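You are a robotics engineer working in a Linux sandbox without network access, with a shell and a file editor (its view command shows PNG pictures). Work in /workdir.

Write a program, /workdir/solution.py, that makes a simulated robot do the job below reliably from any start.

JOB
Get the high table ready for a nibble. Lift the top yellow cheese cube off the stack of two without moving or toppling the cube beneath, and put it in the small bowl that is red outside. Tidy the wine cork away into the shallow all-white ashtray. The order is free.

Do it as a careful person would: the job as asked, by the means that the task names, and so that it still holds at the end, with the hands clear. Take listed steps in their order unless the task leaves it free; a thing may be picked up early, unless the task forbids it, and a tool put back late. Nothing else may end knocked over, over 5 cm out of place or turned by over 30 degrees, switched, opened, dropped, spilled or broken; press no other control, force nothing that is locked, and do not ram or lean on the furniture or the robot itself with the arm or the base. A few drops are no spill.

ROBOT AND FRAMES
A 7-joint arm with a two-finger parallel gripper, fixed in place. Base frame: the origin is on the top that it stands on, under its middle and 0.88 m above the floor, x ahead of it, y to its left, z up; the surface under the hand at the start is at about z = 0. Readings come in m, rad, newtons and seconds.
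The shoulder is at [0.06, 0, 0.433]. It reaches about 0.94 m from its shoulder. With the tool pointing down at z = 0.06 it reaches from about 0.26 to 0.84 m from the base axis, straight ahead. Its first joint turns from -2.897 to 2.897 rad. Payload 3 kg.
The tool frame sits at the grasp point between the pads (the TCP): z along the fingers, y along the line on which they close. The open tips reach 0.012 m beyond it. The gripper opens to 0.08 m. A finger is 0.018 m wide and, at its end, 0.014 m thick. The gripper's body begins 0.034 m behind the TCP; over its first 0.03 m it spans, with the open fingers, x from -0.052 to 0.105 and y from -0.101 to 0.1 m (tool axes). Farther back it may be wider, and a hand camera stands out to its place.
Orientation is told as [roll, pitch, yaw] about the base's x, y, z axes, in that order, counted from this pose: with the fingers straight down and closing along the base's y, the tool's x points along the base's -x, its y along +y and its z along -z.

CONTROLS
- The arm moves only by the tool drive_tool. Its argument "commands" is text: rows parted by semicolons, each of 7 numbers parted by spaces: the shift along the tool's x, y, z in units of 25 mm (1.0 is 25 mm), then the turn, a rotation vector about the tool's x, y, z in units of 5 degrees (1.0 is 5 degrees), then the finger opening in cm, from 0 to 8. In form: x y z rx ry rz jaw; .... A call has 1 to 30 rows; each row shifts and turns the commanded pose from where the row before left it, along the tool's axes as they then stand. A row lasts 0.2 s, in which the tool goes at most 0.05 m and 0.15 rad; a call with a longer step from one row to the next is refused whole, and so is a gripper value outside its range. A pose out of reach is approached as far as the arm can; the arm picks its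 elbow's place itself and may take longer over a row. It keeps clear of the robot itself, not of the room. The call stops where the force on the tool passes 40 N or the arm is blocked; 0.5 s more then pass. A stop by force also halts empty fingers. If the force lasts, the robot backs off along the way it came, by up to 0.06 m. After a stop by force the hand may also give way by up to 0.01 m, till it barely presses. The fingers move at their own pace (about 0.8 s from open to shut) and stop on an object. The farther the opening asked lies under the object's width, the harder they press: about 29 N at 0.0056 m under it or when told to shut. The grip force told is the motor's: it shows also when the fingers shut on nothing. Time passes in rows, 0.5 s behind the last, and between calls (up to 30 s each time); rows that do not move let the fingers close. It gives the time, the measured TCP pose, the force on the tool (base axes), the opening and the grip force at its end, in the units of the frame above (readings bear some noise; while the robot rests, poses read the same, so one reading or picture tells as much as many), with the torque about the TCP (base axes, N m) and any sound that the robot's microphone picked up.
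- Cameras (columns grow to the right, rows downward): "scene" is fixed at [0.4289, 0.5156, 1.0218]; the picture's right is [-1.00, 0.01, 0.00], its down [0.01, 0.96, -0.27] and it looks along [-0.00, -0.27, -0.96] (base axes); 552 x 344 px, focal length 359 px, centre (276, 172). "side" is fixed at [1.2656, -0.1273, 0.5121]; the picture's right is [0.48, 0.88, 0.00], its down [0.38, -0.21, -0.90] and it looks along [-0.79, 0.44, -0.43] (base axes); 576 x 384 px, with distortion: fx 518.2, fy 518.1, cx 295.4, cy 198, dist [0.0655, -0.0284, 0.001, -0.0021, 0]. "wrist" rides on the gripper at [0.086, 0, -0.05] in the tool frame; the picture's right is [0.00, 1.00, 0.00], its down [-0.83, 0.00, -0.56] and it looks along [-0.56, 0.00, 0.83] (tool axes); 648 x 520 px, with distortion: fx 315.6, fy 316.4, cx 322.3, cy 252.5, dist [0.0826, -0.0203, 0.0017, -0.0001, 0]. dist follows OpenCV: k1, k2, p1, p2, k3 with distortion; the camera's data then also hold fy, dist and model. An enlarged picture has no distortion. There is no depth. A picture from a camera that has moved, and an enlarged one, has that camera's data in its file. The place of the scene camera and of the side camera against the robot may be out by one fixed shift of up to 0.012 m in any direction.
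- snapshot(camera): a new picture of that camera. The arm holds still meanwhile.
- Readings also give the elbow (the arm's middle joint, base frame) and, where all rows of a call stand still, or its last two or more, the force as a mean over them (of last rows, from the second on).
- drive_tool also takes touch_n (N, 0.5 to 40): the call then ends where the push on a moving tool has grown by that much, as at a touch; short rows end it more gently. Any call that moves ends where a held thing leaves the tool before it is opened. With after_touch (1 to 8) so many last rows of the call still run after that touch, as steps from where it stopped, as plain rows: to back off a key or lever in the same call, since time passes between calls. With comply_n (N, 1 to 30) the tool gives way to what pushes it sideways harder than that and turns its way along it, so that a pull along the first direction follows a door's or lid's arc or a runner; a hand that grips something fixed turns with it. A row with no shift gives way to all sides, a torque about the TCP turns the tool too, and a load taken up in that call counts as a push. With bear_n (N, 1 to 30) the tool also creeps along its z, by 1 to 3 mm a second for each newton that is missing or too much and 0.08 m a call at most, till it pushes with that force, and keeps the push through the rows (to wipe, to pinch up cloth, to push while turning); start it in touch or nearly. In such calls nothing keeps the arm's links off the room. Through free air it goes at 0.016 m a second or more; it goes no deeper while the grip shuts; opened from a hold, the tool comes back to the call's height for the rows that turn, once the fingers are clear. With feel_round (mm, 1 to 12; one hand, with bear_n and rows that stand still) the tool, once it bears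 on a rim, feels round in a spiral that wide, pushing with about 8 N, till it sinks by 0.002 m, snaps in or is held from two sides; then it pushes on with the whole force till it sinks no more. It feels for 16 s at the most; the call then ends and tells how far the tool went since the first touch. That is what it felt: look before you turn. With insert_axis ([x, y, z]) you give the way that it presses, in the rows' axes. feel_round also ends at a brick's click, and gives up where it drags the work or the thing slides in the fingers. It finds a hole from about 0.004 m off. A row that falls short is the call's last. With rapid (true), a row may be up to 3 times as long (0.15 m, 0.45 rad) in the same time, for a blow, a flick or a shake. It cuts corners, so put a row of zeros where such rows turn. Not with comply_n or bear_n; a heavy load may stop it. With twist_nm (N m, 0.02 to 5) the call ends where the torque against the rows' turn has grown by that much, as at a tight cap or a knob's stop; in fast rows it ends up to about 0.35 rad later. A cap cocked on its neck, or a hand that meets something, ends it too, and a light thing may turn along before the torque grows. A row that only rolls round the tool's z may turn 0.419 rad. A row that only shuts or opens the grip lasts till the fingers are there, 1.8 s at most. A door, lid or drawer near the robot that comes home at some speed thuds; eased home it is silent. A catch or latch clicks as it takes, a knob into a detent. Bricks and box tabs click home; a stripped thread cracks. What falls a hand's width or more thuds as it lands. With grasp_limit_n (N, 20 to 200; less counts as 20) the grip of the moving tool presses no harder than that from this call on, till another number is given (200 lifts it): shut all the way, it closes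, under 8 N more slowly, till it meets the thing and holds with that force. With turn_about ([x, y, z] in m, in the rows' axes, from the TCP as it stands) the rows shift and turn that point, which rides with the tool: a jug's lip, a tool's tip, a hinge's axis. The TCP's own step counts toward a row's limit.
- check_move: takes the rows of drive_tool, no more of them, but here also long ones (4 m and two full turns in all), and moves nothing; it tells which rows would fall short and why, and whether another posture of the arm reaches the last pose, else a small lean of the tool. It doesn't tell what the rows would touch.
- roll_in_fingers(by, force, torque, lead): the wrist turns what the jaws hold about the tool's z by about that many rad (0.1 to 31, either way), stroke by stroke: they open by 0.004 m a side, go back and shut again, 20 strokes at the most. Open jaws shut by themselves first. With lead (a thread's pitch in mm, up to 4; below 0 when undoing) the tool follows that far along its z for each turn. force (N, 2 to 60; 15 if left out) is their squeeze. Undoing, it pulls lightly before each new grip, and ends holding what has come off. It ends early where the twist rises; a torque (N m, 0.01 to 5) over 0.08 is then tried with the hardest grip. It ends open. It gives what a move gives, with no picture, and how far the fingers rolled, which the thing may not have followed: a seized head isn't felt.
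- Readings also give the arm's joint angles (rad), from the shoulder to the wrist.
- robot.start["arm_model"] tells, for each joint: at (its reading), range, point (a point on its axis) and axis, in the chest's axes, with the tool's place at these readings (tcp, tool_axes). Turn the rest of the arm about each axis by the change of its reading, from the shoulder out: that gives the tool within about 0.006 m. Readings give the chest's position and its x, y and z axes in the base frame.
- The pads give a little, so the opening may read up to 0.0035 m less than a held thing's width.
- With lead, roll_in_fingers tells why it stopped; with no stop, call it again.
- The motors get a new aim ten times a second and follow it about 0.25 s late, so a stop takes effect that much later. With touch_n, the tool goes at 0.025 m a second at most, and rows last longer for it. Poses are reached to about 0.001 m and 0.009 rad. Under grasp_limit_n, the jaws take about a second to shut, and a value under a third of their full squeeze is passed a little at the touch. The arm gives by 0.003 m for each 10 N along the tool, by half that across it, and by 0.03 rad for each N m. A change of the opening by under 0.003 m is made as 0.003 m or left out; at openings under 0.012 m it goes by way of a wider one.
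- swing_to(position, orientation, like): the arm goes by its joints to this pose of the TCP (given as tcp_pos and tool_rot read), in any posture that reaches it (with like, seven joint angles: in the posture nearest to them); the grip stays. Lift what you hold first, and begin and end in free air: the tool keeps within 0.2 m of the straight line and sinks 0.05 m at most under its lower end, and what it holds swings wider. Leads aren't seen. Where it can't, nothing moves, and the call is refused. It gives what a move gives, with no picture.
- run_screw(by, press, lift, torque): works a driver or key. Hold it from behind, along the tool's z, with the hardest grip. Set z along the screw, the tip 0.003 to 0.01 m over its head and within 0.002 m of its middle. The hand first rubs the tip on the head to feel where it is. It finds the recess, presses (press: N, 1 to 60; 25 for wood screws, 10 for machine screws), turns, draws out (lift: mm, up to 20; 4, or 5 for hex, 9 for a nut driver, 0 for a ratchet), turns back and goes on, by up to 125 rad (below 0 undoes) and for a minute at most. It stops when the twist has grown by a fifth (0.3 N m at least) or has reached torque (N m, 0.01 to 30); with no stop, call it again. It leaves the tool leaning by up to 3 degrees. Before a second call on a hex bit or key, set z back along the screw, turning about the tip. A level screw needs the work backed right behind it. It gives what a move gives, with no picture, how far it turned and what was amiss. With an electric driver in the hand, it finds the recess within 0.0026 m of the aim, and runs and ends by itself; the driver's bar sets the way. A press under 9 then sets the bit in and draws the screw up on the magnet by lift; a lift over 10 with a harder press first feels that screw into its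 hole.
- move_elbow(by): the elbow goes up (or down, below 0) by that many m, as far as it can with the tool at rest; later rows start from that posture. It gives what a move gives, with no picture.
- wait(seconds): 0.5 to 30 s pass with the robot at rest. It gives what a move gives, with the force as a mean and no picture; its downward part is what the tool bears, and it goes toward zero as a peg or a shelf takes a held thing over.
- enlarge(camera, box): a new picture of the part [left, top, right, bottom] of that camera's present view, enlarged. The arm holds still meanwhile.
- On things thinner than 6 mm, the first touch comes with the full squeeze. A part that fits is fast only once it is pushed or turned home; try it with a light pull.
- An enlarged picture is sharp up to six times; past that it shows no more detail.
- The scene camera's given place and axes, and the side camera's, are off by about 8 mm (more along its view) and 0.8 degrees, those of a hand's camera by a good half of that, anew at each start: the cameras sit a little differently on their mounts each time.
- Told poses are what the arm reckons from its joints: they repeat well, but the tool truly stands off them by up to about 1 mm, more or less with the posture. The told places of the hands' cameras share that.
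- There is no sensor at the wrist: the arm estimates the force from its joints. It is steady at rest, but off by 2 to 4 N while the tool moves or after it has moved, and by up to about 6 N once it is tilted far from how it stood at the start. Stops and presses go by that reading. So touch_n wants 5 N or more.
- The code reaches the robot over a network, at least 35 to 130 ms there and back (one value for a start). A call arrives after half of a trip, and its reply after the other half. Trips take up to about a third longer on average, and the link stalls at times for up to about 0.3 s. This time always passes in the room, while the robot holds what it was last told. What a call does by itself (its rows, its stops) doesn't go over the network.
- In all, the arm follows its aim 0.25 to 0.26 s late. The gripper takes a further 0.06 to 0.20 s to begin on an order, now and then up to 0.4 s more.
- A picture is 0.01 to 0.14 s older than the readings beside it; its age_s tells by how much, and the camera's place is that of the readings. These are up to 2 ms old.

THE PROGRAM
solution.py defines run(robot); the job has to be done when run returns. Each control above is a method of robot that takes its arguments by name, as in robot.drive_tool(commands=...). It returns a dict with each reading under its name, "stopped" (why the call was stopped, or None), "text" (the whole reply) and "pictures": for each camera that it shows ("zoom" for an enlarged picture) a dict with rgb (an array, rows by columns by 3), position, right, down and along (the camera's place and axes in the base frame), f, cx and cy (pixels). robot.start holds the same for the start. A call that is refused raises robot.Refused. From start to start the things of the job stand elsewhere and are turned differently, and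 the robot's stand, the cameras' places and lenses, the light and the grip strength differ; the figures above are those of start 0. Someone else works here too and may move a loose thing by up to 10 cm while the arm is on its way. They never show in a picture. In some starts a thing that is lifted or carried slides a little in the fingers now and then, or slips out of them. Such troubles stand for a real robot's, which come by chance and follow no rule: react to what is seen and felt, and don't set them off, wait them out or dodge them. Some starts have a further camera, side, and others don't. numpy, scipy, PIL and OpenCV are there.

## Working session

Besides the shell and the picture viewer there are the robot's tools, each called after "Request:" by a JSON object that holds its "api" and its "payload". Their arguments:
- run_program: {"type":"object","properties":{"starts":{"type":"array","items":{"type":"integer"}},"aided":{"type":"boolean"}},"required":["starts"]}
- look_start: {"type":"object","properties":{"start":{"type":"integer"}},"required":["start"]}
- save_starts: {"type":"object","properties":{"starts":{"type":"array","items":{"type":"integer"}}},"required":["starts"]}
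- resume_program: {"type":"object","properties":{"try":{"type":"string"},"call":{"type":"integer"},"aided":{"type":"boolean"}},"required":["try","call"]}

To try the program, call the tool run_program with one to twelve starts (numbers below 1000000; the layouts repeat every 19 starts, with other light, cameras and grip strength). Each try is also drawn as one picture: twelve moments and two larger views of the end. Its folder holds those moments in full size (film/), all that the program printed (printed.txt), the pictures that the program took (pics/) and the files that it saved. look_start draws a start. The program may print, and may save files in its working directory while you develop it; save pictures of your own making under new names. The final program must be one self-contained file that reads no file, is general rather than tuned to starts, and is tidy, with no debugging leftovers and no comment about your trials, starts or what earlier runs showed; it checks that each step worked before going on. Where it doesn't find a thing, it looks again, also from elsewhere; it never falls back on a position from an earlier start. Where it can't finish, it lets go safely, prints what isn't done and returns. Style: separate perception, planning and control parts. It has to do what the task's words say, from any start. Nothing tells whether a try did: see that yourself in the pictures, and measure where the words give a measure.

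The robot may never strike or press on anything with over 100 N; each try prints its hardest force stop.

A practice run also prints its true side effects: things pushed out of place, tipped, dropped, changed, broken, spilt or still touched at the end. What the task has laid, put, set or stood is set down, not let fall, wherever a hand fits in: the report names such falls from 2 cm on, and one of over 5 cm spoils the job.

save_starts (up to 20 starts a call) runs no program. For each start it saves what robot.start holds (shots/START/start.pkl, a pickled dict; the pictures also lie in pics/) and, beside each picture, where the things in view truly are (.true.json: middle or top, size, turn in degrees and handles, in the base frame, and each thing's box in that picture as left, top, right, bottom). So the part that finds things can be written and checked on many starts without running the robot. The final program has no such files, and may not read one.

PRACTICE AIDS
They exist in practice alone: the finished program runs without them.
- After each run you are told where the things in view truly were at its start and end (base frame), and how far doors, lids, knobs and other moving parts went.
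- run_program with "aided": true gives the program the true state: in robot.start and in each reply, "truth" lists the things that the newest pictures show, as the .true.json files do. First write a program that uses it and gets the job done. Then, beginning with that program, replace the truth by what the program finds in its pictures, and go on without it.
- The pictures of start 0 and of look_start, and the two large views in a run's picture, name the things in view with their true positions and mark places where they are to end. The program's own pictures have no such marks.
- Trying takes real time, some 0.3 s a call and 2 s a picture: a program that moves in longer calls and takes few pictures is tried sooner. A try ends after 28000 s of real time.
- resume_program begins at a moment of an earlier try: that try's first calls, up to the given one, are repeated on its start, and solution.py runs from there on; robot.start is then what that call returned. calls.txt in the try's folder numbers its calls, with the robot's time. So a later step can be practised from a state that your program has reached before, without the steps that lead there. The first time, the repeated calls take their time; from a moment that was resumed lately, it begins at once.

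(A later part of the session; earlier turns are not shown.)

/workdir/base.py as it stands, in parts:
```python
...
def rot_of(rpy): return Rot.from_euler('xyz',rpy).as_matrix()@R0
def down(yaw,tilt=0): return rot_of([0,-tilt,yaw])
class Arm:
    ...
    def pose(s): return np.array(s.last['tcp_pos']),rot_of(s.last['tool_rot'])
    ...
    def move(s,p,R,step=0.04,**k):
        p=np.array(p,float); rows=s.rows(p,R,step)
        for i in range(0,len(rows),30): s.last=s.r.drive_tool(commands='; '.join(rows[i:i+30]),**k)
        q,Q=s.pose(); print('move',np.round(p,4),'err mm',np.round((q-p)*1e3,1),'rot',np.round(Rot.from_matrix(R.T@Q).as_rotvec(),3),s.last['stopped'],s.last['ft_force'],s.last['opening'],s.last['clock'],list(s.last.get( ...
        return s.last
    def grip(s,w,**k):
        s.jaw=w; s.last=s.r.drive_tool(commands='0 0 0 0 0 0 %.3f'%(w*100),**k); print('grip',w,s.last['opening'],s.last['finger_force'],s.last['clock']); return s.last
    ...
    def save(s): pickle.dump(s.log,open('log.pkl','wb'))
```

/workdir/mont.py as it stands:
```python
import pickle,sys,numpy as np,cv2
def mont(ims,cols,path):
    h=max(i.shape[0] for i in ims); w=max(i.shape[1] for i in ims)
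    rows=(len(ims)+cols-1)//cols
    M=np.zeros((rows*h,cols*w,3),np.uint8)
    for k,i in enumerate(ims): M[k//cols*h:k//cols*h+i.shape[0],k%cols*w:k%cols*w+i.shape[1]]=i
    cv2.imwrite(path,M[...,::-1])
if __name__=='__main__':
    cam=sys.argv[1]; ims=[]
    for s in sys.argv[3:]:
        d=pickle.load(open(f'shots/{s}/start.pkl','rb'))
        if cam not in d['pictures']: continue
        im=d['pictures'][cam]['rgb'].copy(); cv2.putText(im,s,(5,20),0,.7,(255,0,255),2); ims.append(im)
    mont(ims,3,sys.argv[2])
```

View /workdir/viz/a.png

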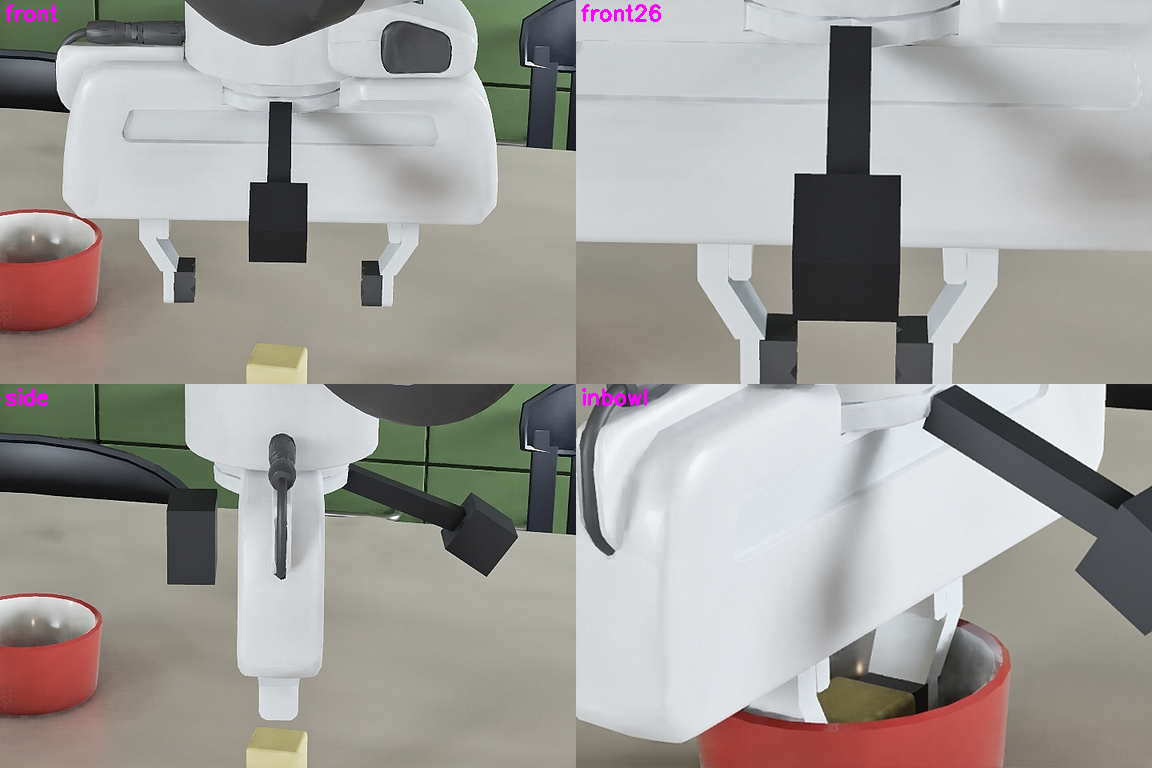

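View /workdir/viz/b.png

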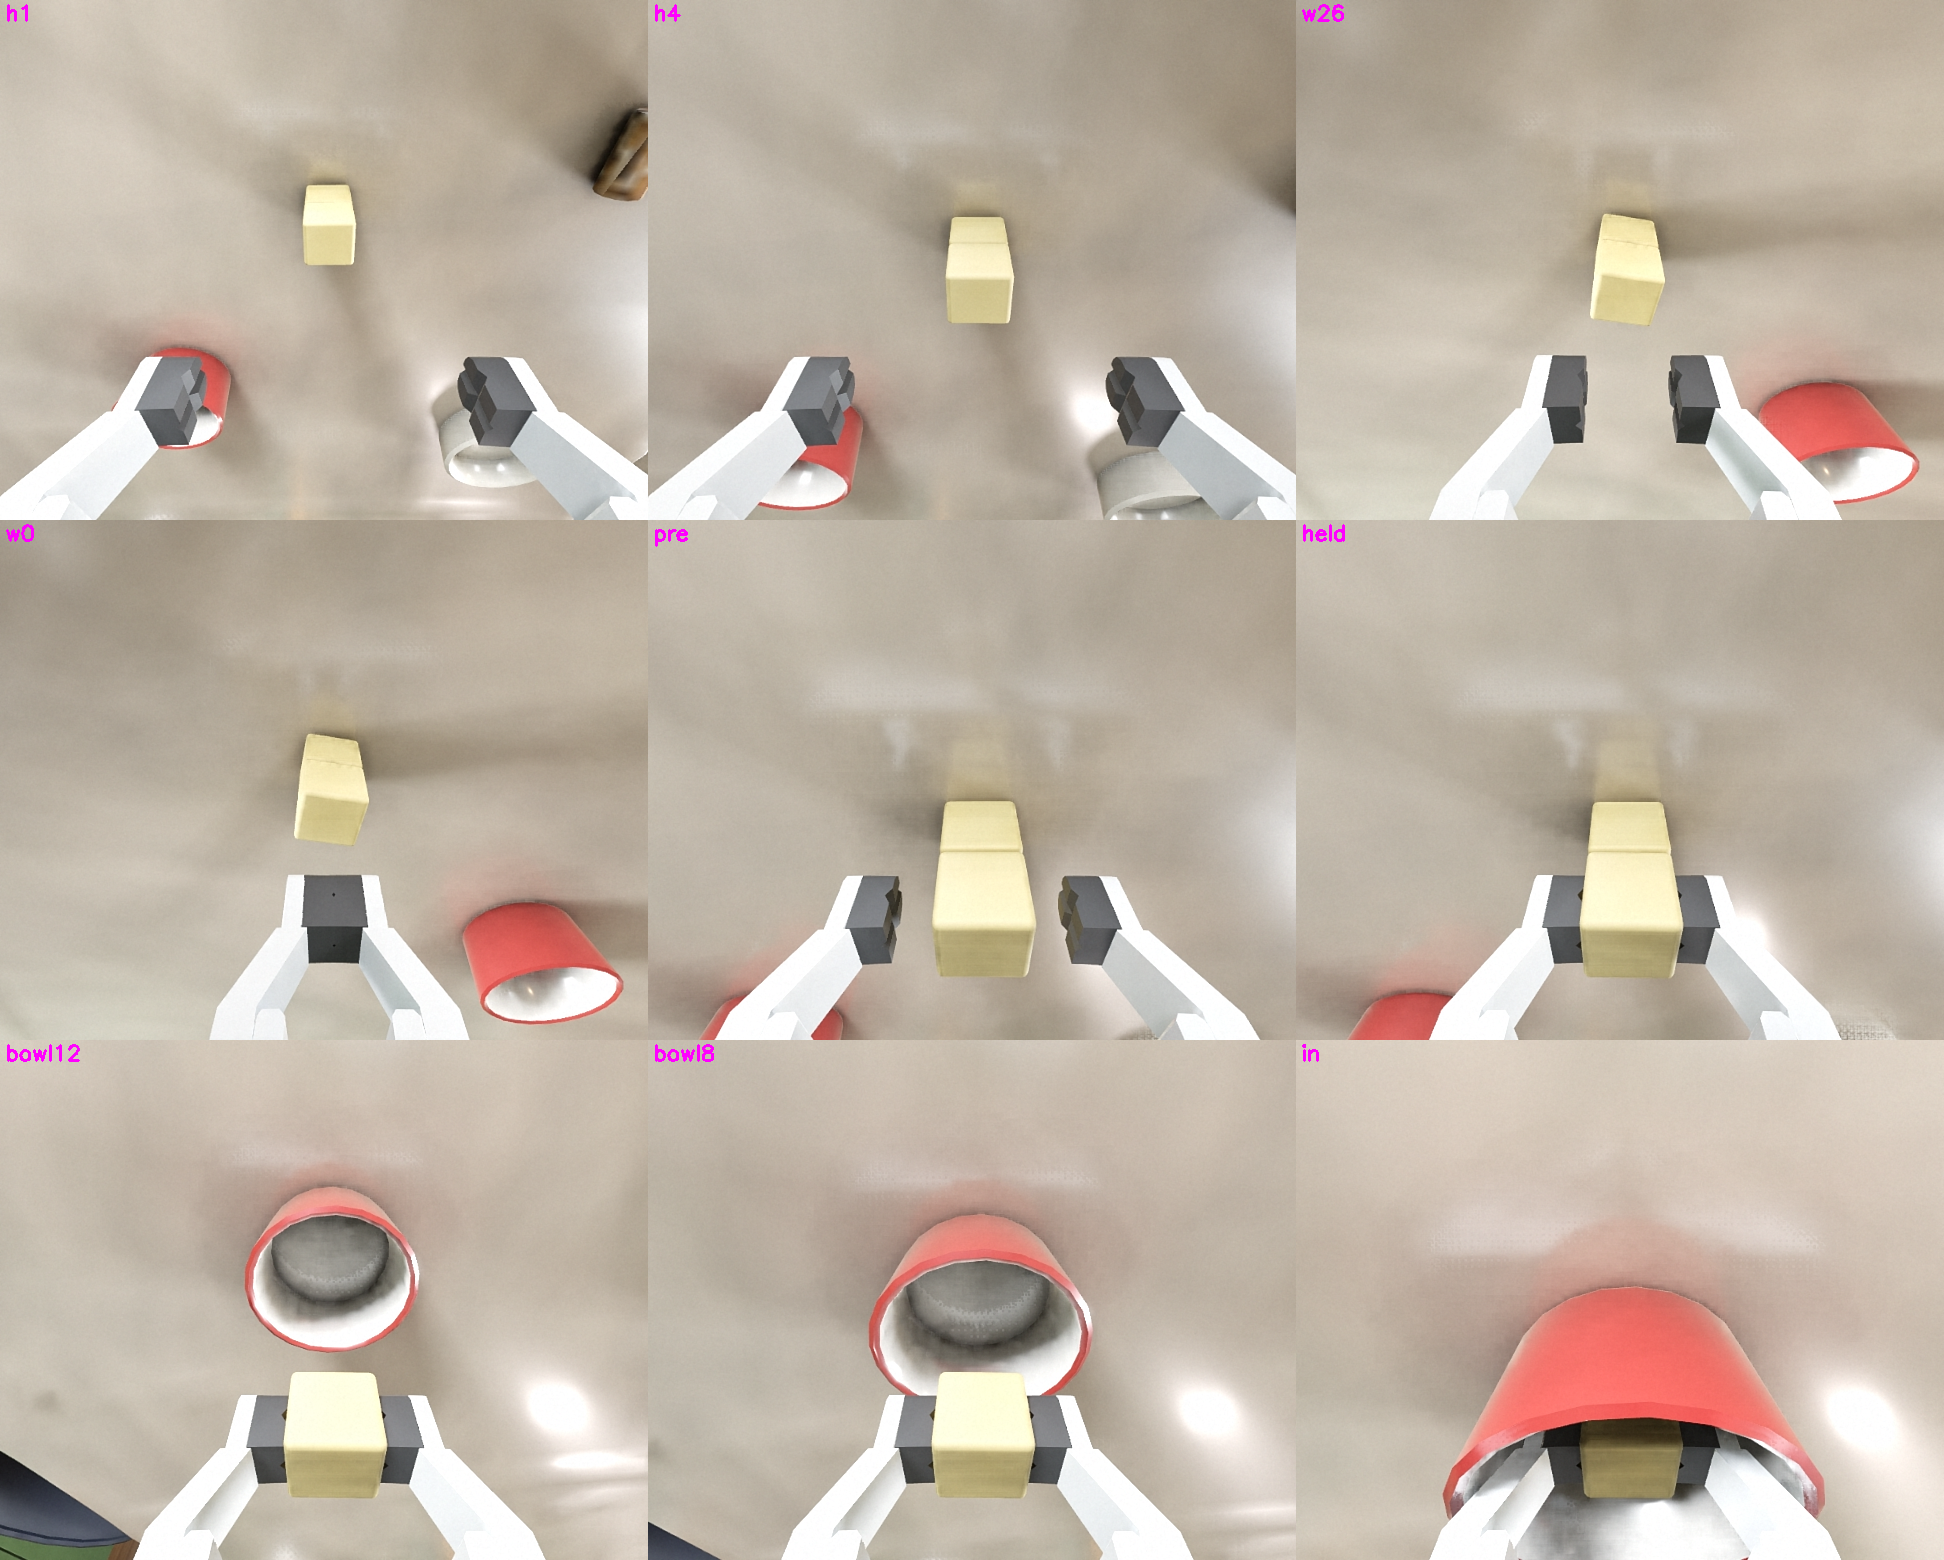

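Request:
{"api": "save_starts", "payload": {"starts": [100,101,102,103,104,105,106,107,108,109,110,111,112,113,114,115,116,117,118,119]}}

```text
shots/100: start.pkl, pics/000_scene.true.json, pics/000_wrist.true.json, pics/000_side.true.json
shots/101: start.pkl, pics/000_scene.true.json, pics/000_wrist.true.json, pics/000_side.true.json
shots/102: start.pkl, pics/000_scene.true.json, pics/000_wrist.true.json, pics/000_side.true.json
shots/103: start.pkl, pics/000_scene.true.json, pics/000_wrist.true.json, pics/000_side.true.json
shots/104: start.pkl, pics/000_scene.true.json, pics/000_wrist.true.json, pics/000_side.true.json
shots/105: start.pkl, pics/000_scene.true.json, pics/000_wrist.true.json, pics/000_side.true.json
shots/106: start.pkl, pics/000_scene.true.json, pics/000_wrist.true.json, pics/000_side.true.json
shots/107: start.pkl, pics/000_scene.true.json, pics/000_wrist.true.json, pics/000_side.true.json
shots/108: start.pkl, pics/000_scene.true.json, pics/000_wrist.true.json, pics/000_side.true.json
shots/109: start.pkl, pics/000_scene.true.json, pics/000_wrist.true.json, pics/000_side.true.json
shots/110: start.pkl, pics/000_scene.true.json, pics/000_wrist.true.json, pics/000_side.true.json
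shots/111: start.pkl, pics/000_scene.true.json, pics/000_wrist.true.json, pics/000_side.true.json
shots/112: start.pkl, pics/000_scene.true.json, pics/000_wrist.true.json, pics/000_side.true.json
shots/113: start.pkl, pics/000_scene.true.json, pics/000_wrist.true.json, pics/000_side.true.json
shots/114: start.pkl, pics/000_scene.true.json, pics/000_wrist.true.json, pics/000_side.true.json
shots/115: start.pkl, pics/000_scene.true.json, pics/000_wrist.true.json, pics/000_side.true.json
shots/116: start.pkl, pics/000_scene.true.json, pics/000_wrist.true.json, pics/000_side.true.json
shots/117: start.pkl, pics/000_scene.true.json, pics/000_wrist.true.json, pics/000_side.true.json
shots/118: start.pkl, pics/000_scene.true.json, pics/000_wrist.true.json, pics/000_side.true.json
shots/119: start.pkl, pics/000_scene.true.json, pics/000_wrist.true.json, pics/000_side.true.json
```

Request:
{"api": "save_starts", "payload": {"starts": [120,121,122,123,124,125,126,127,128,129,130,131,132,133,134,135,136,137,138,139]}}

```text
shots/120: start.pkl, pics/000_scene.true.json, pics/000_wrist.true.json, pics/000_side.true.json
shots/121: start.pkl, pics/000_scene.true.json, pics/000_wrist.true.json, pics/000_side.true.json
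shots/122: start.pkl, pics/000_scene.true.json, pics/000_wrist.true.json, pics/000_side.true.json
shots/123: start.pkl, pics/000_scene.true.json, pics/000_wrist.true.json, pics/000_side.true.json
shots/124: start.pkl, pics/000_scene.true.json, pics/000_wrist.true.json, pics/000_side.true.json
shots/125: start.pkl, pics/000_scene.true.json, pics/000_wrist.true.json, pics/000_side.true.json
shots/126: start.pkl, pics/000_scene.true.json, pics/000_wrist.true.json, pics/000_side.true.json
shots/127: start.pkl, pics/000_scene.true.json, pics/000_wrist.true.json, pics/000_side.true.json
shots/128: start.pkl, pics/000_scene.true.json, pics/000_wrist.true.json, pics/000_side.true.json
shots/129: start.pkl, pics/000_scene.true.json, pics/000_wrist.true.json, pics/000_side.true.json
shots/130: start.pkl, pics/000_scene.true.json, pics/000_wrist.true.json, pics/000_side.true.json
shots/131: start.pkl, pics/000_scene.true.json, pics/000_wrist.true.json, pics/000_side.true.json
shots/132: start.pkl, pics/000_scene.true.json, pics/000_wrist.true.json, pics/000_side.true.json
shots/133: start.pkl, pics/000_scene.true.json, pics/000_wrist.true.json, pics/000_side.true.json
shots/134: start.pkl, pics/000_scene.true.json, pics/000_wrist.true.json, pics/000_side.true.json
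shots/135: start.pkl, pics/000_scene.true.json, pics/000_wrist.true.json, pics/000_side.true.json
shots/136: start.pkl, pics/000_scene.true.json, pics/000_wrist.true.json, pics/000_side.true.json
shots/137: start.pkl, pics/000_scene.true.json, pics/000_wrist.true.json, pics/000_side.true.json
shots/138: start.pkl, pics/000_scene.true.json, pics/000_wrist.true.json, pics/000_side.true.json
shots/139: start.pkl, pics/000_scene.true.json, pics/000_wrist.true.json, pics/000_side.true.json
```

Request:
{"api": "save_starts", "payload": {"starts": [140,141,142,143,144,145,146,147,148,149,150,151,152,153,154,155,156,157,158,159]}}

```text
shots/140: start.pkl, pics/000_scene.true.json, pics/000_wrist.true.json, pics/000_side.true.json
shots/141: start.pkl, pics/000_scene.true.json, pics/000_wrist.true.json, pics/000_side.true.json
shots/142: start.pkl, pics/000_scene.true.json, pics/000_wrist.true.json, pics/000_side.true.json
shots/143: start.pkl, pics/000_scene.true.json, pics/000_wrist.true.json, pics/000_side.true.json
shots/144: start.pkl, pics/000_scene.true.json, pics/000_wrist.true.json, pics/000_side.true.json
shots/145: start.pkl, pics/000_scene.true.json, pics/000_wrist.true.json, pics/000_side.true.json
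shots/146: start.pkl, pics/000_scene.true.json, pics/000_wrist.true.json, pics/000_side.true.json
shots/147: start.pkl, pics/000_scene.true.json, pics/000_wrist.true.json, pics/000_side.true.json
shots/148: start.pkl, pics/000_scene.true.json, pics/000_wrist.true.json, pics/000_side.true.json
shots/149: start.pkl, pics/000_scene.true.json, pics/000_wrist.true.json, pics/000_side.true.json
shots/150: start.pkl, pics/000_scene.true.json, pics/000_wrist.true.json, pics/000_side.true.json
shots/151: start.pkl, pics/000_scene.true.json, pics/000_wrist.true.json, pics/000_side.true.json
shots/152: start.pkl, pics/000_scene.true.json, pics/000_wrist.true.json, pics/000_side.true.json
shots/153: start.pkl, pics/000_scene.true.json, pics/000_wrist.true.json, pics/000_side.true.json
shots/154: start.pkl, pics/000_scene.true.json, pics/000_wrist.true.json, pics/000_side.true.json
shots/155: start.pkl, pics/000_scene.true.json, pics/000_wrist.true.json, pics/000_side.true.json
shots/156: start.pkl, pics/000_scene.true.json, pics/000_wrist.true.json, pics/000_side.true.json
shots/157: start.pkl, pics/000_scene.true.json, pics/000_wrist.true.json, pics/000_side.true.json
shots/158: start.pkl, pics/000_scene.true.json, pics/000_wrist.true.json, pics/000_side.true.json
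shots/159: start.pkl, pics/000_scene.true.json, pics/000_wrist.true.json, pics/000_side.true.json
```

```bash
cd /workdir; python3 -c "
import pickle,cv2,numpy as np,glob
from mont import mont
from base import *
ims=[]
for s in [3,6]:
    d=pickle.load(open(f'shots/{s}/start.pkl','rb')); im=d['pictures']['wrist']['rgb']
    ims.append(cv2.resize(im[340:520,40:240],None,fx=4,fy=4,interpolation=cv2.INTER_CUBIC))
mont(ims,2,'viz/a.png')
for s in range(6):
    d=pickle.load(open(f'shots/{s}/start.pkl','rb')); w=d['pictures']['wrist']; R=rot_of(d['tool_rot'])
    print(np.round(R.T@(w['position']-d['tcp_pos']),4),np.round(R.T@w['right'],4),np.round(R.T@w['along'],4),w['f'],w['fy'],w['cx'],w['cy'],w['dist'])
L=pickle.load(open('runs/002_start3/log.pkl','rb'))
for t,r,l in L[::4]:
    w=r['pictures'].get('wrist')
    if w: R=rot_of(l['tool_rot']);print(t,np.round(R.T@(w['position']-l['tcp_pos']),4),np.round(R.T@w['right'],4),np.round(R.T@w['along'],4))
"; cat runs/002_start3/calls.txt | cut -c1-150 | head -8
```

```text
[ 0.0873  0.0007 -0.051 ] [5.e-04 1.e+00 6.e-04] [-5.612e-01 -3.000e-04  8.277e-01] 315.6 316.4 322.3 252.5 [ 0.0826 -0.0203  0.0017 -0.0001  0.    ]
[ 0.0871  0.0005 -0.0505] [ 9.e-04  1.e+00 -8.e-04] [-0.562   0.0012  0.8271] 315.6 316.4 322.3 252.5 [ 0.0826 -0.0203  0.0017 -0.0001  0.    ]
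[ 0.0872  0.0003 -0.0505] [ 7.e-04  1.e+00 -3.e-04] [-5.627e-01  7.000e-04  8.267e-01] 315.6 316.4 322.3 252.5 [ 0.0826 -0.0203  0.0017 -0.0001  0.    ]
[ 0.0872  0.0005 -0.0508] [-6.e-04  1.e+00  0.e+00] [-5.603e-01 -4.000e-04  8.282e-01] 315.6 316.4 322.3 252.5 [ 0.0826 -0.0203  0.0017 -0.0001  0.    ]
[ 0.0875  0.0004 -0.0506] [0.e+00 1.e+00 7.e-04] [-5.601e-01 -5.000e-04  8.285e-01] 315.6 316.4 322.3 252.5 [ 0.0826 -0.0203  0.0017 -0.0001  0.    ]
[ 0.0875  0.0006 -0.0511] [-4.e-04  1.e+00  5.e-04] [-5.625e-01 -6.000e-04  8.268e-01] 315.6 316.4 322.3 252.5 [ 0.0826 -0.0203  0.0017 -0.0001  0.    ]
h0 [ 0.0874  0.0004 -0.0509] [-0.002   1.     -0.0017] [-5.620e-01  3.000e-04  8.271e-01]
h4 [ 0.0872  0.0006 -0.0507] [-0.0029  1.     -0.0018] [-5.604e-01 -2.000e-04  8.282e-01]
w0 [ 0.0871  0.0004 -0.0507] [-0.0021  1.      0.0017] [-0.56   -0.0027  0.8284]
held [ 0.0872  0.0008 -0.0507] [-0.0027  1.     -0.0013] [-5.604e-01 -5.000e-04  8.283e-01]
after [ 0.0867  0.0003 -0.051 ] [-0.0014  1.     -0.0021] [-0.5605  0.0009  0.8282]
tray12 [ 0.0878  0.0008 -0.0506] [-1.3e-03  1.0e+00 -4.0e-04] [-5.627e-01 -4.000e-04  8.267e-01]
1 1.9 s drive_tool
2 2.0 s snapshot
3 3.0 s drive_tool
4 3.1 s snapshot
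5 5.7 s drive_tool
6 5.8 s snapshot
7 10.3 s drive_tool
8 10.4 s snapshot
```

View /workdir/viz/a.png

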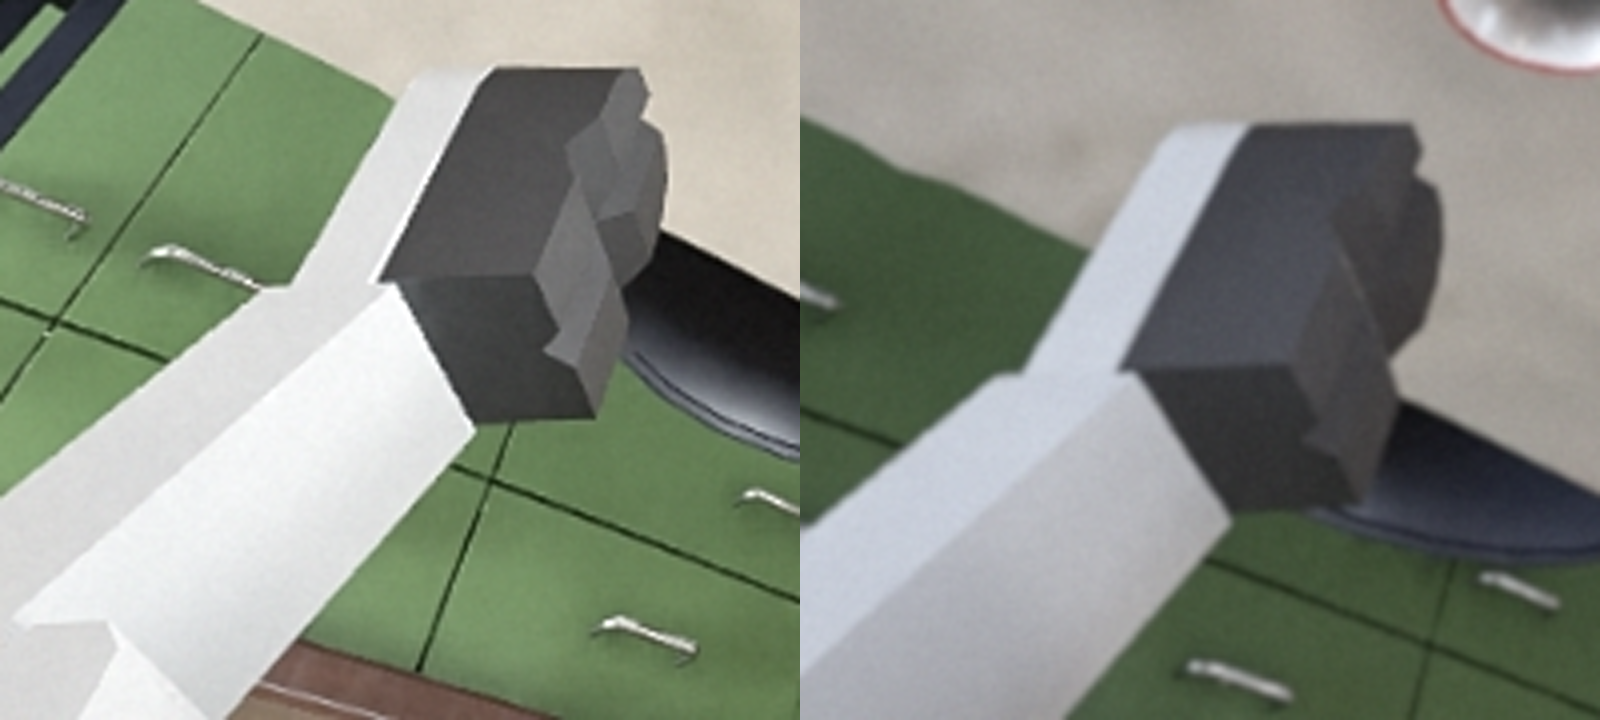

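```bash
cd /workdir; cat > geo.py <<'E'
import pickle,numpy as np,cv2
def ray(p,u,v):
    K=np.array([[p['f'],0,p['cx']],[0,p.get('fy',p['f']),p['cy']],[0,0,1]])
    x=cv2.undistortPoints(np.array([[[u,v]]],float),K,np.array(p.get('dist',np.zeros(5)),float))[0,0]
    return p['right']*x[0]+p['down']*x[1]+p['along']
def hit(p,u,v,z): d=ray(p,u,v); return p['position']+d*(z-p['position'][2])/d[2]
def proj(p,X):
    K=np.array([[p['f'],0,p['cx']],[0,p.get('fy',p['f']),p['cy']],[0,0,1]])
    Xc=(np.array(X,float).reshape(-1,3)-p['position'])@np.array([p['right'],p['down'],p['along']]).T
    return cv2.projectPoints(Xc,np.zeros(3),np.zeros(3),K,np.array(p.get('dist',np.zeros(5)),float))[0][:,0]
def P(s,c): return pickle.load(open(f'shots/{s}/start.pkl','rb'))['pictures'][c]
E
python3 -c "
from geo import *
for s,uv in [(0,[(374,157),(366,45)]),(1,[(376,122),(428,226)]),(2,[(187,116),(88,182)]),(13,[(201,229)]),(12,[(148,118)]),(17,[(215,138),(90,228)]),(19,[(172,110),(55,186)])]:
    print(s,[np.round(hit(P(s,'scene'),u,v,0.1),3) for u,v in uv])
# stool back: top edge in scene picture at trial heights, drawn in the side picture
from mont import mont
ims=[]
for s,uv in [(13,[(110,52),(160,44),(200,55)]),(17,[(370,60),(420,56),(470,72)])]:
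    im=P(s,'side')['rgb'].copy()
    for z,c in [(-.05,(255,0,0)),(0,(0,255,0)),(.05,(0,0,255)),(.1,(255,0,255))]:
        for u,v in uv:
            X=hit(P(s,'scene'),u,v,z); q=proj(P(s,'side'),X)[0]; cv2.circle(im,tuple(q.astype(int).tolist()),2,c,-1)
        print(s,z,X)
    ims.append(im)
mont(ims,2,'viz/a.png')
"
cat base.py > solution.py; cat >> solution.py <<'E'
def run(robot):
    a=Arm(robot)
    b=np.array([.682,.549]); az=np.arctan2(b[1],b[0]-.06)
    for tilt in (0,15,20,25,30):
      for z in (0.035,0.12):
        p0,Ra=a.pose(); R=down(az,np.radians(tilt)); rv=Rot.from_matrix(Ra.T@R).as_rotvec()
        r=robot.check_move(commands=' '.join('%.4f'%v for v in [*(Ra.T@(np.array([*b,z])-p0)/0.025),*(np.degrees(rv)/5),8]))
        print(tilt,z,{k:v for k,v in r.items() if k not in('truth',)})
    a.jaw=0.0
    for tilt in (30,25,20,15):
        a.move([*b,0.12],down(az,np.radians(tilt))); print(a.last['joint angles'])
        a.move([*b,0.065],down(az,np.radians(tilt)),step=0.01); print(a.last['joint angles'])
        a.move([*b,0.12],down(az,np.radians(tilt)),step=0.01)
    print(a.last['text'])
    a.move([.5,.3,0.2],down(az))
    for i in range(6):
        a.last=robot.drive_tool(commands='0 0 0 0 0 0 0'); print(a.last['tcp_pos'],a.last['tool_rot'])
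    for i in range(6):
        a.last=robot.drive_tool(commands='0.02 0 0 0 0 0 0'); print(a.last['tcp_pos'],a.last['tool_rot'])
E
```

```text
0 [array([0.16 , 0.217, 0.1  ]), array([ 0.154, -0.132,  0.1  ])]
1 [array([ 0.151, -0.126,  0.1  ]), array([0.146, 0.207, 0.1  ])]
2 [array([0.141, 0.221, 0.1  ]), array([ 0.132, -0.107,  0.1  ])]
13 [array([0.14 , 0.197, 0.1  ])]
12 [array([0.15 , 0.222, 0.1  ])]
17 [array([0.137, 0.218, 0.1  ]), array([ 0.138, -0.122,  0.1  ])]
19 [array([0.163, 0.193, 0.1  ]), array([ 0.169, -0.184,  0.1  ])]
13 -0.05 [-0.21264709  0.55199919 -0.05      ]
13 0 [-0.17949319  0.52613437  0.        ]
13 0.05 [-0.1463393   0.50026955  0.05      ]
13 0.1 [-0.1131854   0.47440473  0.1       ]
17 -0.05 [ 0.37443818  0.95920253 -0.05      ]
17 0 [0.38244787 0.9152186  0.        ]
17 0.05 [0.39045756 0.87123468 0.05      ]
17 0.1 [0.39846725 0.82725076 0.1       ]
```

View /workdir/viz/a.png

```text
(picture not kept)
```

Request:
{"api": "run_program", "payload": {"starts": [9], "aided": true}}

```text
start 9: the program ran to its end; ended at 34 s after 35 calls; force stops 0; side effects: none; picture: runs/006_start9/film.png
truly, at the start (base frame, m): hard cheese cube middle [0.408, 0.278, 0.036], turned 138.0 degrees; ramekin middle [0.682, 0.549, 0.021], turned 112.0 degrees; wine cork middle [0.27, 0.363, 0.01], turned 138.0 degrees; white ashtray middle [0.465, 0.63, 0.014], turned -31.0 degrees; hard cheese cube middle [0.408, 0.278, 0.012], turned 138.0 degrees
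truly, at the end (base frame, m): hard cheese cube middle [0.408, 0.278, 0.036], turned 138.0 degrees; ramekin middle [0.682, 0.549, 0.021], turned 112.0 degrees; wine cork middle [0.27, 0.363, 0.01], turned 138.0 degrees; white ashtray middle [0.465, 0.63, 0.014], turned -31.0 degrees; hard cheese cube middle [0.408, 0.278, 0.012], turned 138.0 degrees
ve [0.682 0.549 0.12 ] err mm [-0.3 -0.2 -0.3] rot [ 0.004 -0.002  0.004] None [0.6, 0.0, -0.5] 0.0 7.9 []
move [0.682 0.549 0.12 ] err mm [-0.1 -0.3  1.1] rot [-0.004  0.003 -0.004] None [0.7, 0.2, 0.3] 0.0 8.8 []
[0.607, 1.208, 0.162, 1.11, -0.279, 0.407, 0.138]
move [0.682 0.549 0.065] err mm [-0.3  0.7 -0.6] rot [-0.     0.001  0.004] None [-0.6, -1.4, 0.0] 0.0 10.8 []
[0.63, 1.374, 0.148, 0.949, -0.272, 0.398, 0.134]
move [0.682 0.549 0.12 ] err mm [ 0.6 -0.1 -0.2] rot [-0.     0.     0.004] None [0.3, 0.9, -0.1] 0.0 12.6 []
move [0.682 0.549 0.12 ] err mm [ 0.2  0.2 -0.3] rot [-0.002 -0.004 -0.005] None [-0.1, 0.1, 0.1] 0.0 13.4 []
[0.614, 1.241, 0.173, 1.012, -0.258, 0.552, 0.11]
move [0.682 0.549 0.065] err mm [-0.8 -0.6  0. ] rot [ 0.001 -0.002  0.004] None [0.7, -1.5, 0.6] 0.0 15.2 []
[0.634, 1.398, 0.161, 0.862, -0.251, 0.545, 0.108]
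move [0.682 0.549 0.12 ] err mm [0.4 0.5 0.9] rot [ 0.     0.005 -0.005] None [-0.2, 0.3, -0.6] 0.0 17.1 []
move [0.682 0.549 0.12 ] err mm [-0.1  0.2  0.3] rot [ 0.003 -0.005  0.004] None [0.4, -0.1, 0.6] 0.0 17.9 []
[0.63, 1.288, 0.175, 0.885, -0.234, 0.717, 0.096]
move [0.682 0.549 0.065] err mm [-0.5 -0.4 -1.2] rot [ 0.002  0.005 -0.006] None [1.1, -0.5, 0.0] 0.0 19.9 []
[0.656, 1.508, 0.171, 0.618, -0.222, 0.77, 0.058]
move [0.682 0.549 0.12 ] err mm [ 0.4 -0.6  0.6] rot [-0.005  0.002 -0.001] None [0.1, -0.7, 0.8] 0.0 21.8 []
clock: 21.8
tcp_pos: [0.6824, 0.5484, 0.1206]
tool_rot: [0.005, -0.26, 0.724]
ft_force: [0.1, -0.7, 0.8]
wrist_torque: [-0.14, 0.1, 0.14]
opening: 0.0
finger_force: 25.1
joint angles: [0.627, 1.293, 0.18, 0.871, -0.225, 0.731, 0.077]
elbow: [0.3161, 0.2031, 0.4412]
joints allow a turn about the tool's z of: [2.269, -3.84]
chest position: [-0.0, 0.0, 0.4331]
chest axes: [[1.0, 0.0, 0.0], [0.0, 1.0, 0.0], [0.0, 0.0, 1.0]]
move [0.5 0.3 0.2] err mm [-1.1  1.3 -0.8] rot [ 0.002 -0.011  0.004] None [0.8, -1.0, 0.4] 0.0 24.0 []
[0.499, 0.3014, 0.1991] [-0.002, -0.006, 0.721]
[0.499, 0.3014, 0.1991] [-0.002, -0.006, 0.721]
[0.499, 0.3014, 0.1991] [-0.002, -0.006, 0.721]
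[0.499, 0.3014, 0.1991] [-0.002, -0.006, 0.721]
[0.499, 0.3014, 0.1991] [-0.002, -0.006, 0.721]
[0.499, 0.3014, 0.1991] [-0.002, -0.006, 0.721]
[0.499, 0.3014, 0.1991] [-0.002, -0.006, 0.721]
[0.4983, 0.3008, 0.1992] [-0.002, -0.006, 0.721]
[0.4982, 0.3008, 0.1992] [-0.002, -0.006, 0.721]
[0.4975, 0.3, 0.199] [-0.002, -0.006, 0.721]
[0.4975, 0.3001, 0.1989] [-0.002, -0.006, 0.721]
[0.4971, 0.2993, 0.1991] [-0.002, -0.006, 0.721]
```

```bash
cd /workdir; cut -c1-420 runs/*_start9/printed.txt
```

```text
0 0.035 {'stopped': None, 'text': 'would fall short: row 1 (row 1: the arm is stretched; short by 0.048 m and 0.07 rad; no clear posture reaches the last pose from here)', 'would fall short': 'row 1 (row 1: the arm is stretched; short by 0.048 m and 0.07 rad; no clear posture reaches the last pose from here)', 'pictures': {}}
0 0.12 {'stopped': None, 'text': 'would fall short: row 1 (row 1: the arm is stretched; short by 0.03 m and 0.052 rad; no clear posture reaches the last pose from here)', 'would fall short': 'row 1 (row 1: the arm is stretched; short by 0.03 m and 0.052 rad; no clear posture reaches the last pose from here)', 'pictures': {}}
15 0.035 {'stopped': None, 'text': 'would fall short: row 1 (row 1: the arm is stretched; short by 0.007 m and 0.017 rad; no clear posture reaches the last pose from here)', 'would fall short': 'row 1 (row 1: the arm is stretched; short by 0.007 m and 0.017 rad; no clear posture reaches the last pose from here)', 'pictures': {}}
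15 0.12 {'stopped': None, 'text': 'every row is in reach', 'every row is in reach': '', 'pictures': {}}
20 0.035 {'stopped': None, 'text': 'every row is in reach', 'every row is in reach': '', 'pictures': {}}
20 0.12 {'stopped': None, 'text': 'every row is in reach', 'every row is in reach': '', 'pictures': {}}
25 0.035 {'stopped': None, 'text': 'every row is in reach', 'every row is in reach': '', 'pictures': {}}
25 0.12 {'stopped': None, 'text': 'every row is in reach', 'every row is in reach': '', 'pictures': {}}
30 0.035 {'stopped': None, 'text': 'every row is in reach', 'every row is in reach': '', 'pictures': {}}
30 0.12 {'stopped': None, 'text': 'every row is in reach', 'every row is in reach': '', 'pictures': {}}
move [0.682 0.549 0.12 ] err mm [ 0.1 -0.1  1. ] rot [0.003 0.001 0.002] None [0.5, -0.1, 1.4] 0.0 4.3 []
[0.621, 1.194, 0.126, 1.178, -0.304, 0.258, 0.188]
move [0.682 0.549 0.065] err mm [-0.2  0.  -1. ] rot [-0.003 -0.001 -0.006] None [0.3, -0.2, -0.5] 0.0 6.1 []
[0.628, 1.358, 0.127, 1.028, -0.297, 0.243, 0.164]
move [0.682 0.549 0.12 ] err mm [-0.3 -0.2 -0.3] rot [ 0.004 -0.002  0.004] None [0.6, 0.0, -0.5] 0.0 7.9 []
move [0.682 0.549 0.12 ] err mm [-0.1 -0.3  1.1] rot [-0.004  0.003 -0.004] None [0.7, 0.2, 0.3] 0.0 8.8 []
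[0.607, 1.208, 0.162, 1.11, -0.279, 0.407, 0.138]
move [0.682 0.549 0.065] err mm [-0.3  0.7 -0.6] rot [-0.     0.001  0.004] None [-0.6, -1.4, 0.0] 0.0 10.8 []
[0.63, 1.374, 0.148, 0.949, -0.272, 0.398, 0.134]
move [0.682 0.549 0.12 ] err mm [ 0.6 -0.1 -0.2] rot [-0.     0.     0.004] None [0.3, 0.9, -0.1] 0.0 12.6 []
move [0.682 0.549 0.12 ] err mm [ 0.2  0.2 -0.3] rot [-0.002 -0.004 -0.005] None [-0.1, 0.1, 0.1] 0.0 13.4 []
[0.614, 1.241, 0.173, 1.012, -0.258, 0.552, 0.11]
move [0.682 0.549 0.065] err mm [-0.8 -0.6  0. ] rot [ 0.001 -0.002  0.004] None [0.7, -1.5, 0.6] 0.0 15.2 []
[0.634, 1.398, 0.161, 0.862, -0.251, 0.545, 0.108]
move [0.682 0.549 0.12 ] err mm [0.4 0.5 0.9] rot [ 0.     0.005 -0.005] None [-0.2, 0.3, -0.6] 0.0 17.1 []
move [0.682 0.549 0.12 ] err mm [-0.1  0.2  0.3] rot [ 0.003 -0.005  0.004] None [0.4, -0.1, 0.6] 0.0 17.9 []
[0.63, 1.288, 0.175, 0.885, -0.234, 0.717, 0.096]
move [0.682 0.549 0.065] err mm [-0.5 -0.4 -1.2] rot [ 0.002  0.005 -0.006] None [1.1, -0.5, 0.0] 0.0 19.9 []
[0.656, 1.508, 0.171, 0.618, -0.222, 0.77, 0.058]
move [0.682 0.549 0.12 ] err mm [ 0.4 -0.6  0.6] rot [-0.005  0.002 -0.001] None [0.1, -0.7, 0.8] 0.0 21.8 []
clock: 21.8
tcp_pos: [0.6824, 0.5484, 0.1206]
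tool_rot: [0.005, -0.26, 0.724]
ft_force: [0.1, -0.7, 0.8]
wrist_torque: [-0.14, 0.1, 0.14]
opening: 0.0
finger_force: 25.1
joint angles: [0.627, 1.293, 0.18, 0.871, -0.225, 0.731, 0.077]
elbow: [0.3161, 0.2031, 0.4412]
joints allow a turn about the tool's z of: [2.269, -3.84]
chest position: [-0.0, 0.0, 0.4331]
chest axes: [[1.0, 0.0, 0.0], [0.0, 1.0, 0.0], [0.0, 0.0, 1.0]]
move [0.5 0.3 0.2] err mm [-1.1  1.3 -0.8] rot [ 0.002 -0.011  0.004] None [0.8, -1.0, 0.4] 0.0 24.0 []
[0.499, 0.3014, 0.1991] [-0.002, -0.006, 0.721]
[0.499, 0.3014, 0.1991] [-0.002, -0.006, 0.721]
[0.499, 0.3014, 0.1991] [-0.002, -0.006, 0.721]
[0.499, 0.3014, 0.1991] [-0.002, -0.006, 0.721]
[0.499, 0.3014, 0.1991] [-0.002, -0.006, 0.721]
[0.499, 0.3014, 0.1991] [-0.002, -0.006, 0.721]
[0.499, 0.3014, 0.1991] [-0.002, -0.006, 0.721]
[0.4983, 0.3008, 0.1992] [-0.002, -0.006, 0.721]
[0.4982, 0.3008, 0.1992] [-0.002, -0.006, 0.721]
[0.4975, 0.3, 0.199] [-0.002, -0.006, 0.721]
[0.4975, 0.3001, 0.1989] [-0.002, -0.006, 0.721]
[0.4971, 0.2993, 0.1991] [-0.002, -0.006, 0.721]
```

```bash
cd /workdir; cat base.py > solution.py; cat >> solution.py <<'E'
def run(robot):
    a=Arm(robot); rng=np.random.default_rng(int(robot.start['tcp_pos'][0]*1e4)%1000)
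    known={}
    def note(r):
        for t in r['truth']:
            n=t['name']
            if 'cheese' in n and t['centre'][2]<0.014 and 'top' not in known: pass
            known.setdefault('all',{})[n if 'cheese' not in n else ('top' if t is max([q for q in r['truth'] if 'cheese' in q['name']],key=lambda q:q['centre'][2]) and t['centre'][2]>0.014 else 'low')]=t
    note(robot.start)
    def g(n): return [t for k,t in known['all'].items() if n in k][0]
    def snap(tag): note(a.snap('wrist',tag))
    def xy(n): return np.array(g(n)['centre'][:2])
    def az(p): return np.arctan2(p[1],p[0]-.06)
    def lean(p): return np.radians(np.clip((np.hypot(p[0]-.06,p[1])-0.768)/0.06*25,0,27))
    def look(n,tag):
        p=xy(n)+rng.normal(0,0.01,2); r=np.hypot(p[0]-.06,p[1]); t=az(p); r=min(r-0.02,0.775)
        a.move([.06+r*np.cos(t),r*np.sin(t),0.17],down(t)); snap(tag)
    for item,dish,zg,zr,per in (('top','ramekin',0.046,0.030,np.pi/2),('cork','ashtray',0.0145,0.0235,np.pi)):
        a.jaw=0.08
        look(dish,dish+'_look'); look(item,item+'_look'); L=lean(xy(dish))
        def yw():
            y=np.radians(g(item)['yaw']-90); t=az(xy(item)); return (y-t+per/2)%per-per/2+t
        if L>0.1: zg+=0.002; zr+=0.006 if item=='top' else 0.002
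        a.jaw=0.05
        a.move([*xy(item),zg+0.06],down(yw(),L)); snap(item+'_hover')
        a.move([*xy(item),zg+0.06],down(yw(),L))
        a.move([*xy(item),zg],down(yw(),L),step=0.01); snap(item+'_pre')
        a.grip(0,grasp_limit_n=20)
        p,R=a.pose(); a.move([*p[:2],0.1],R,step=0.015); snap(item+'_lift')
        if a.last['opening']<0.01: print('LOST'); continue
        look(dish,dish+'_look2')
        a.move([*xy(dish),0.09],down(az(xy(dish)),L)); snap(dish+'_hover')
        if a.last['opening']<0.01: print('LOST'); a.snap('scene','lost'); continue
        a.move([*xy(dish),0.09],down(az(xy(dish)),L))
        a.move([*xy(dish),zr],down(az(xy(dish)),L),step=0.004,touch_n=6); snap(dish+'_in')
        a.grip(a.last['opening']+0.005)
        p,R=a.pose(); a.move([*p[:2],0.1],R,step=0.015)
        look(dish,dish+'_after')
    a.snap('scene','end')
    a.save()
E
```

```text
(no output)
```

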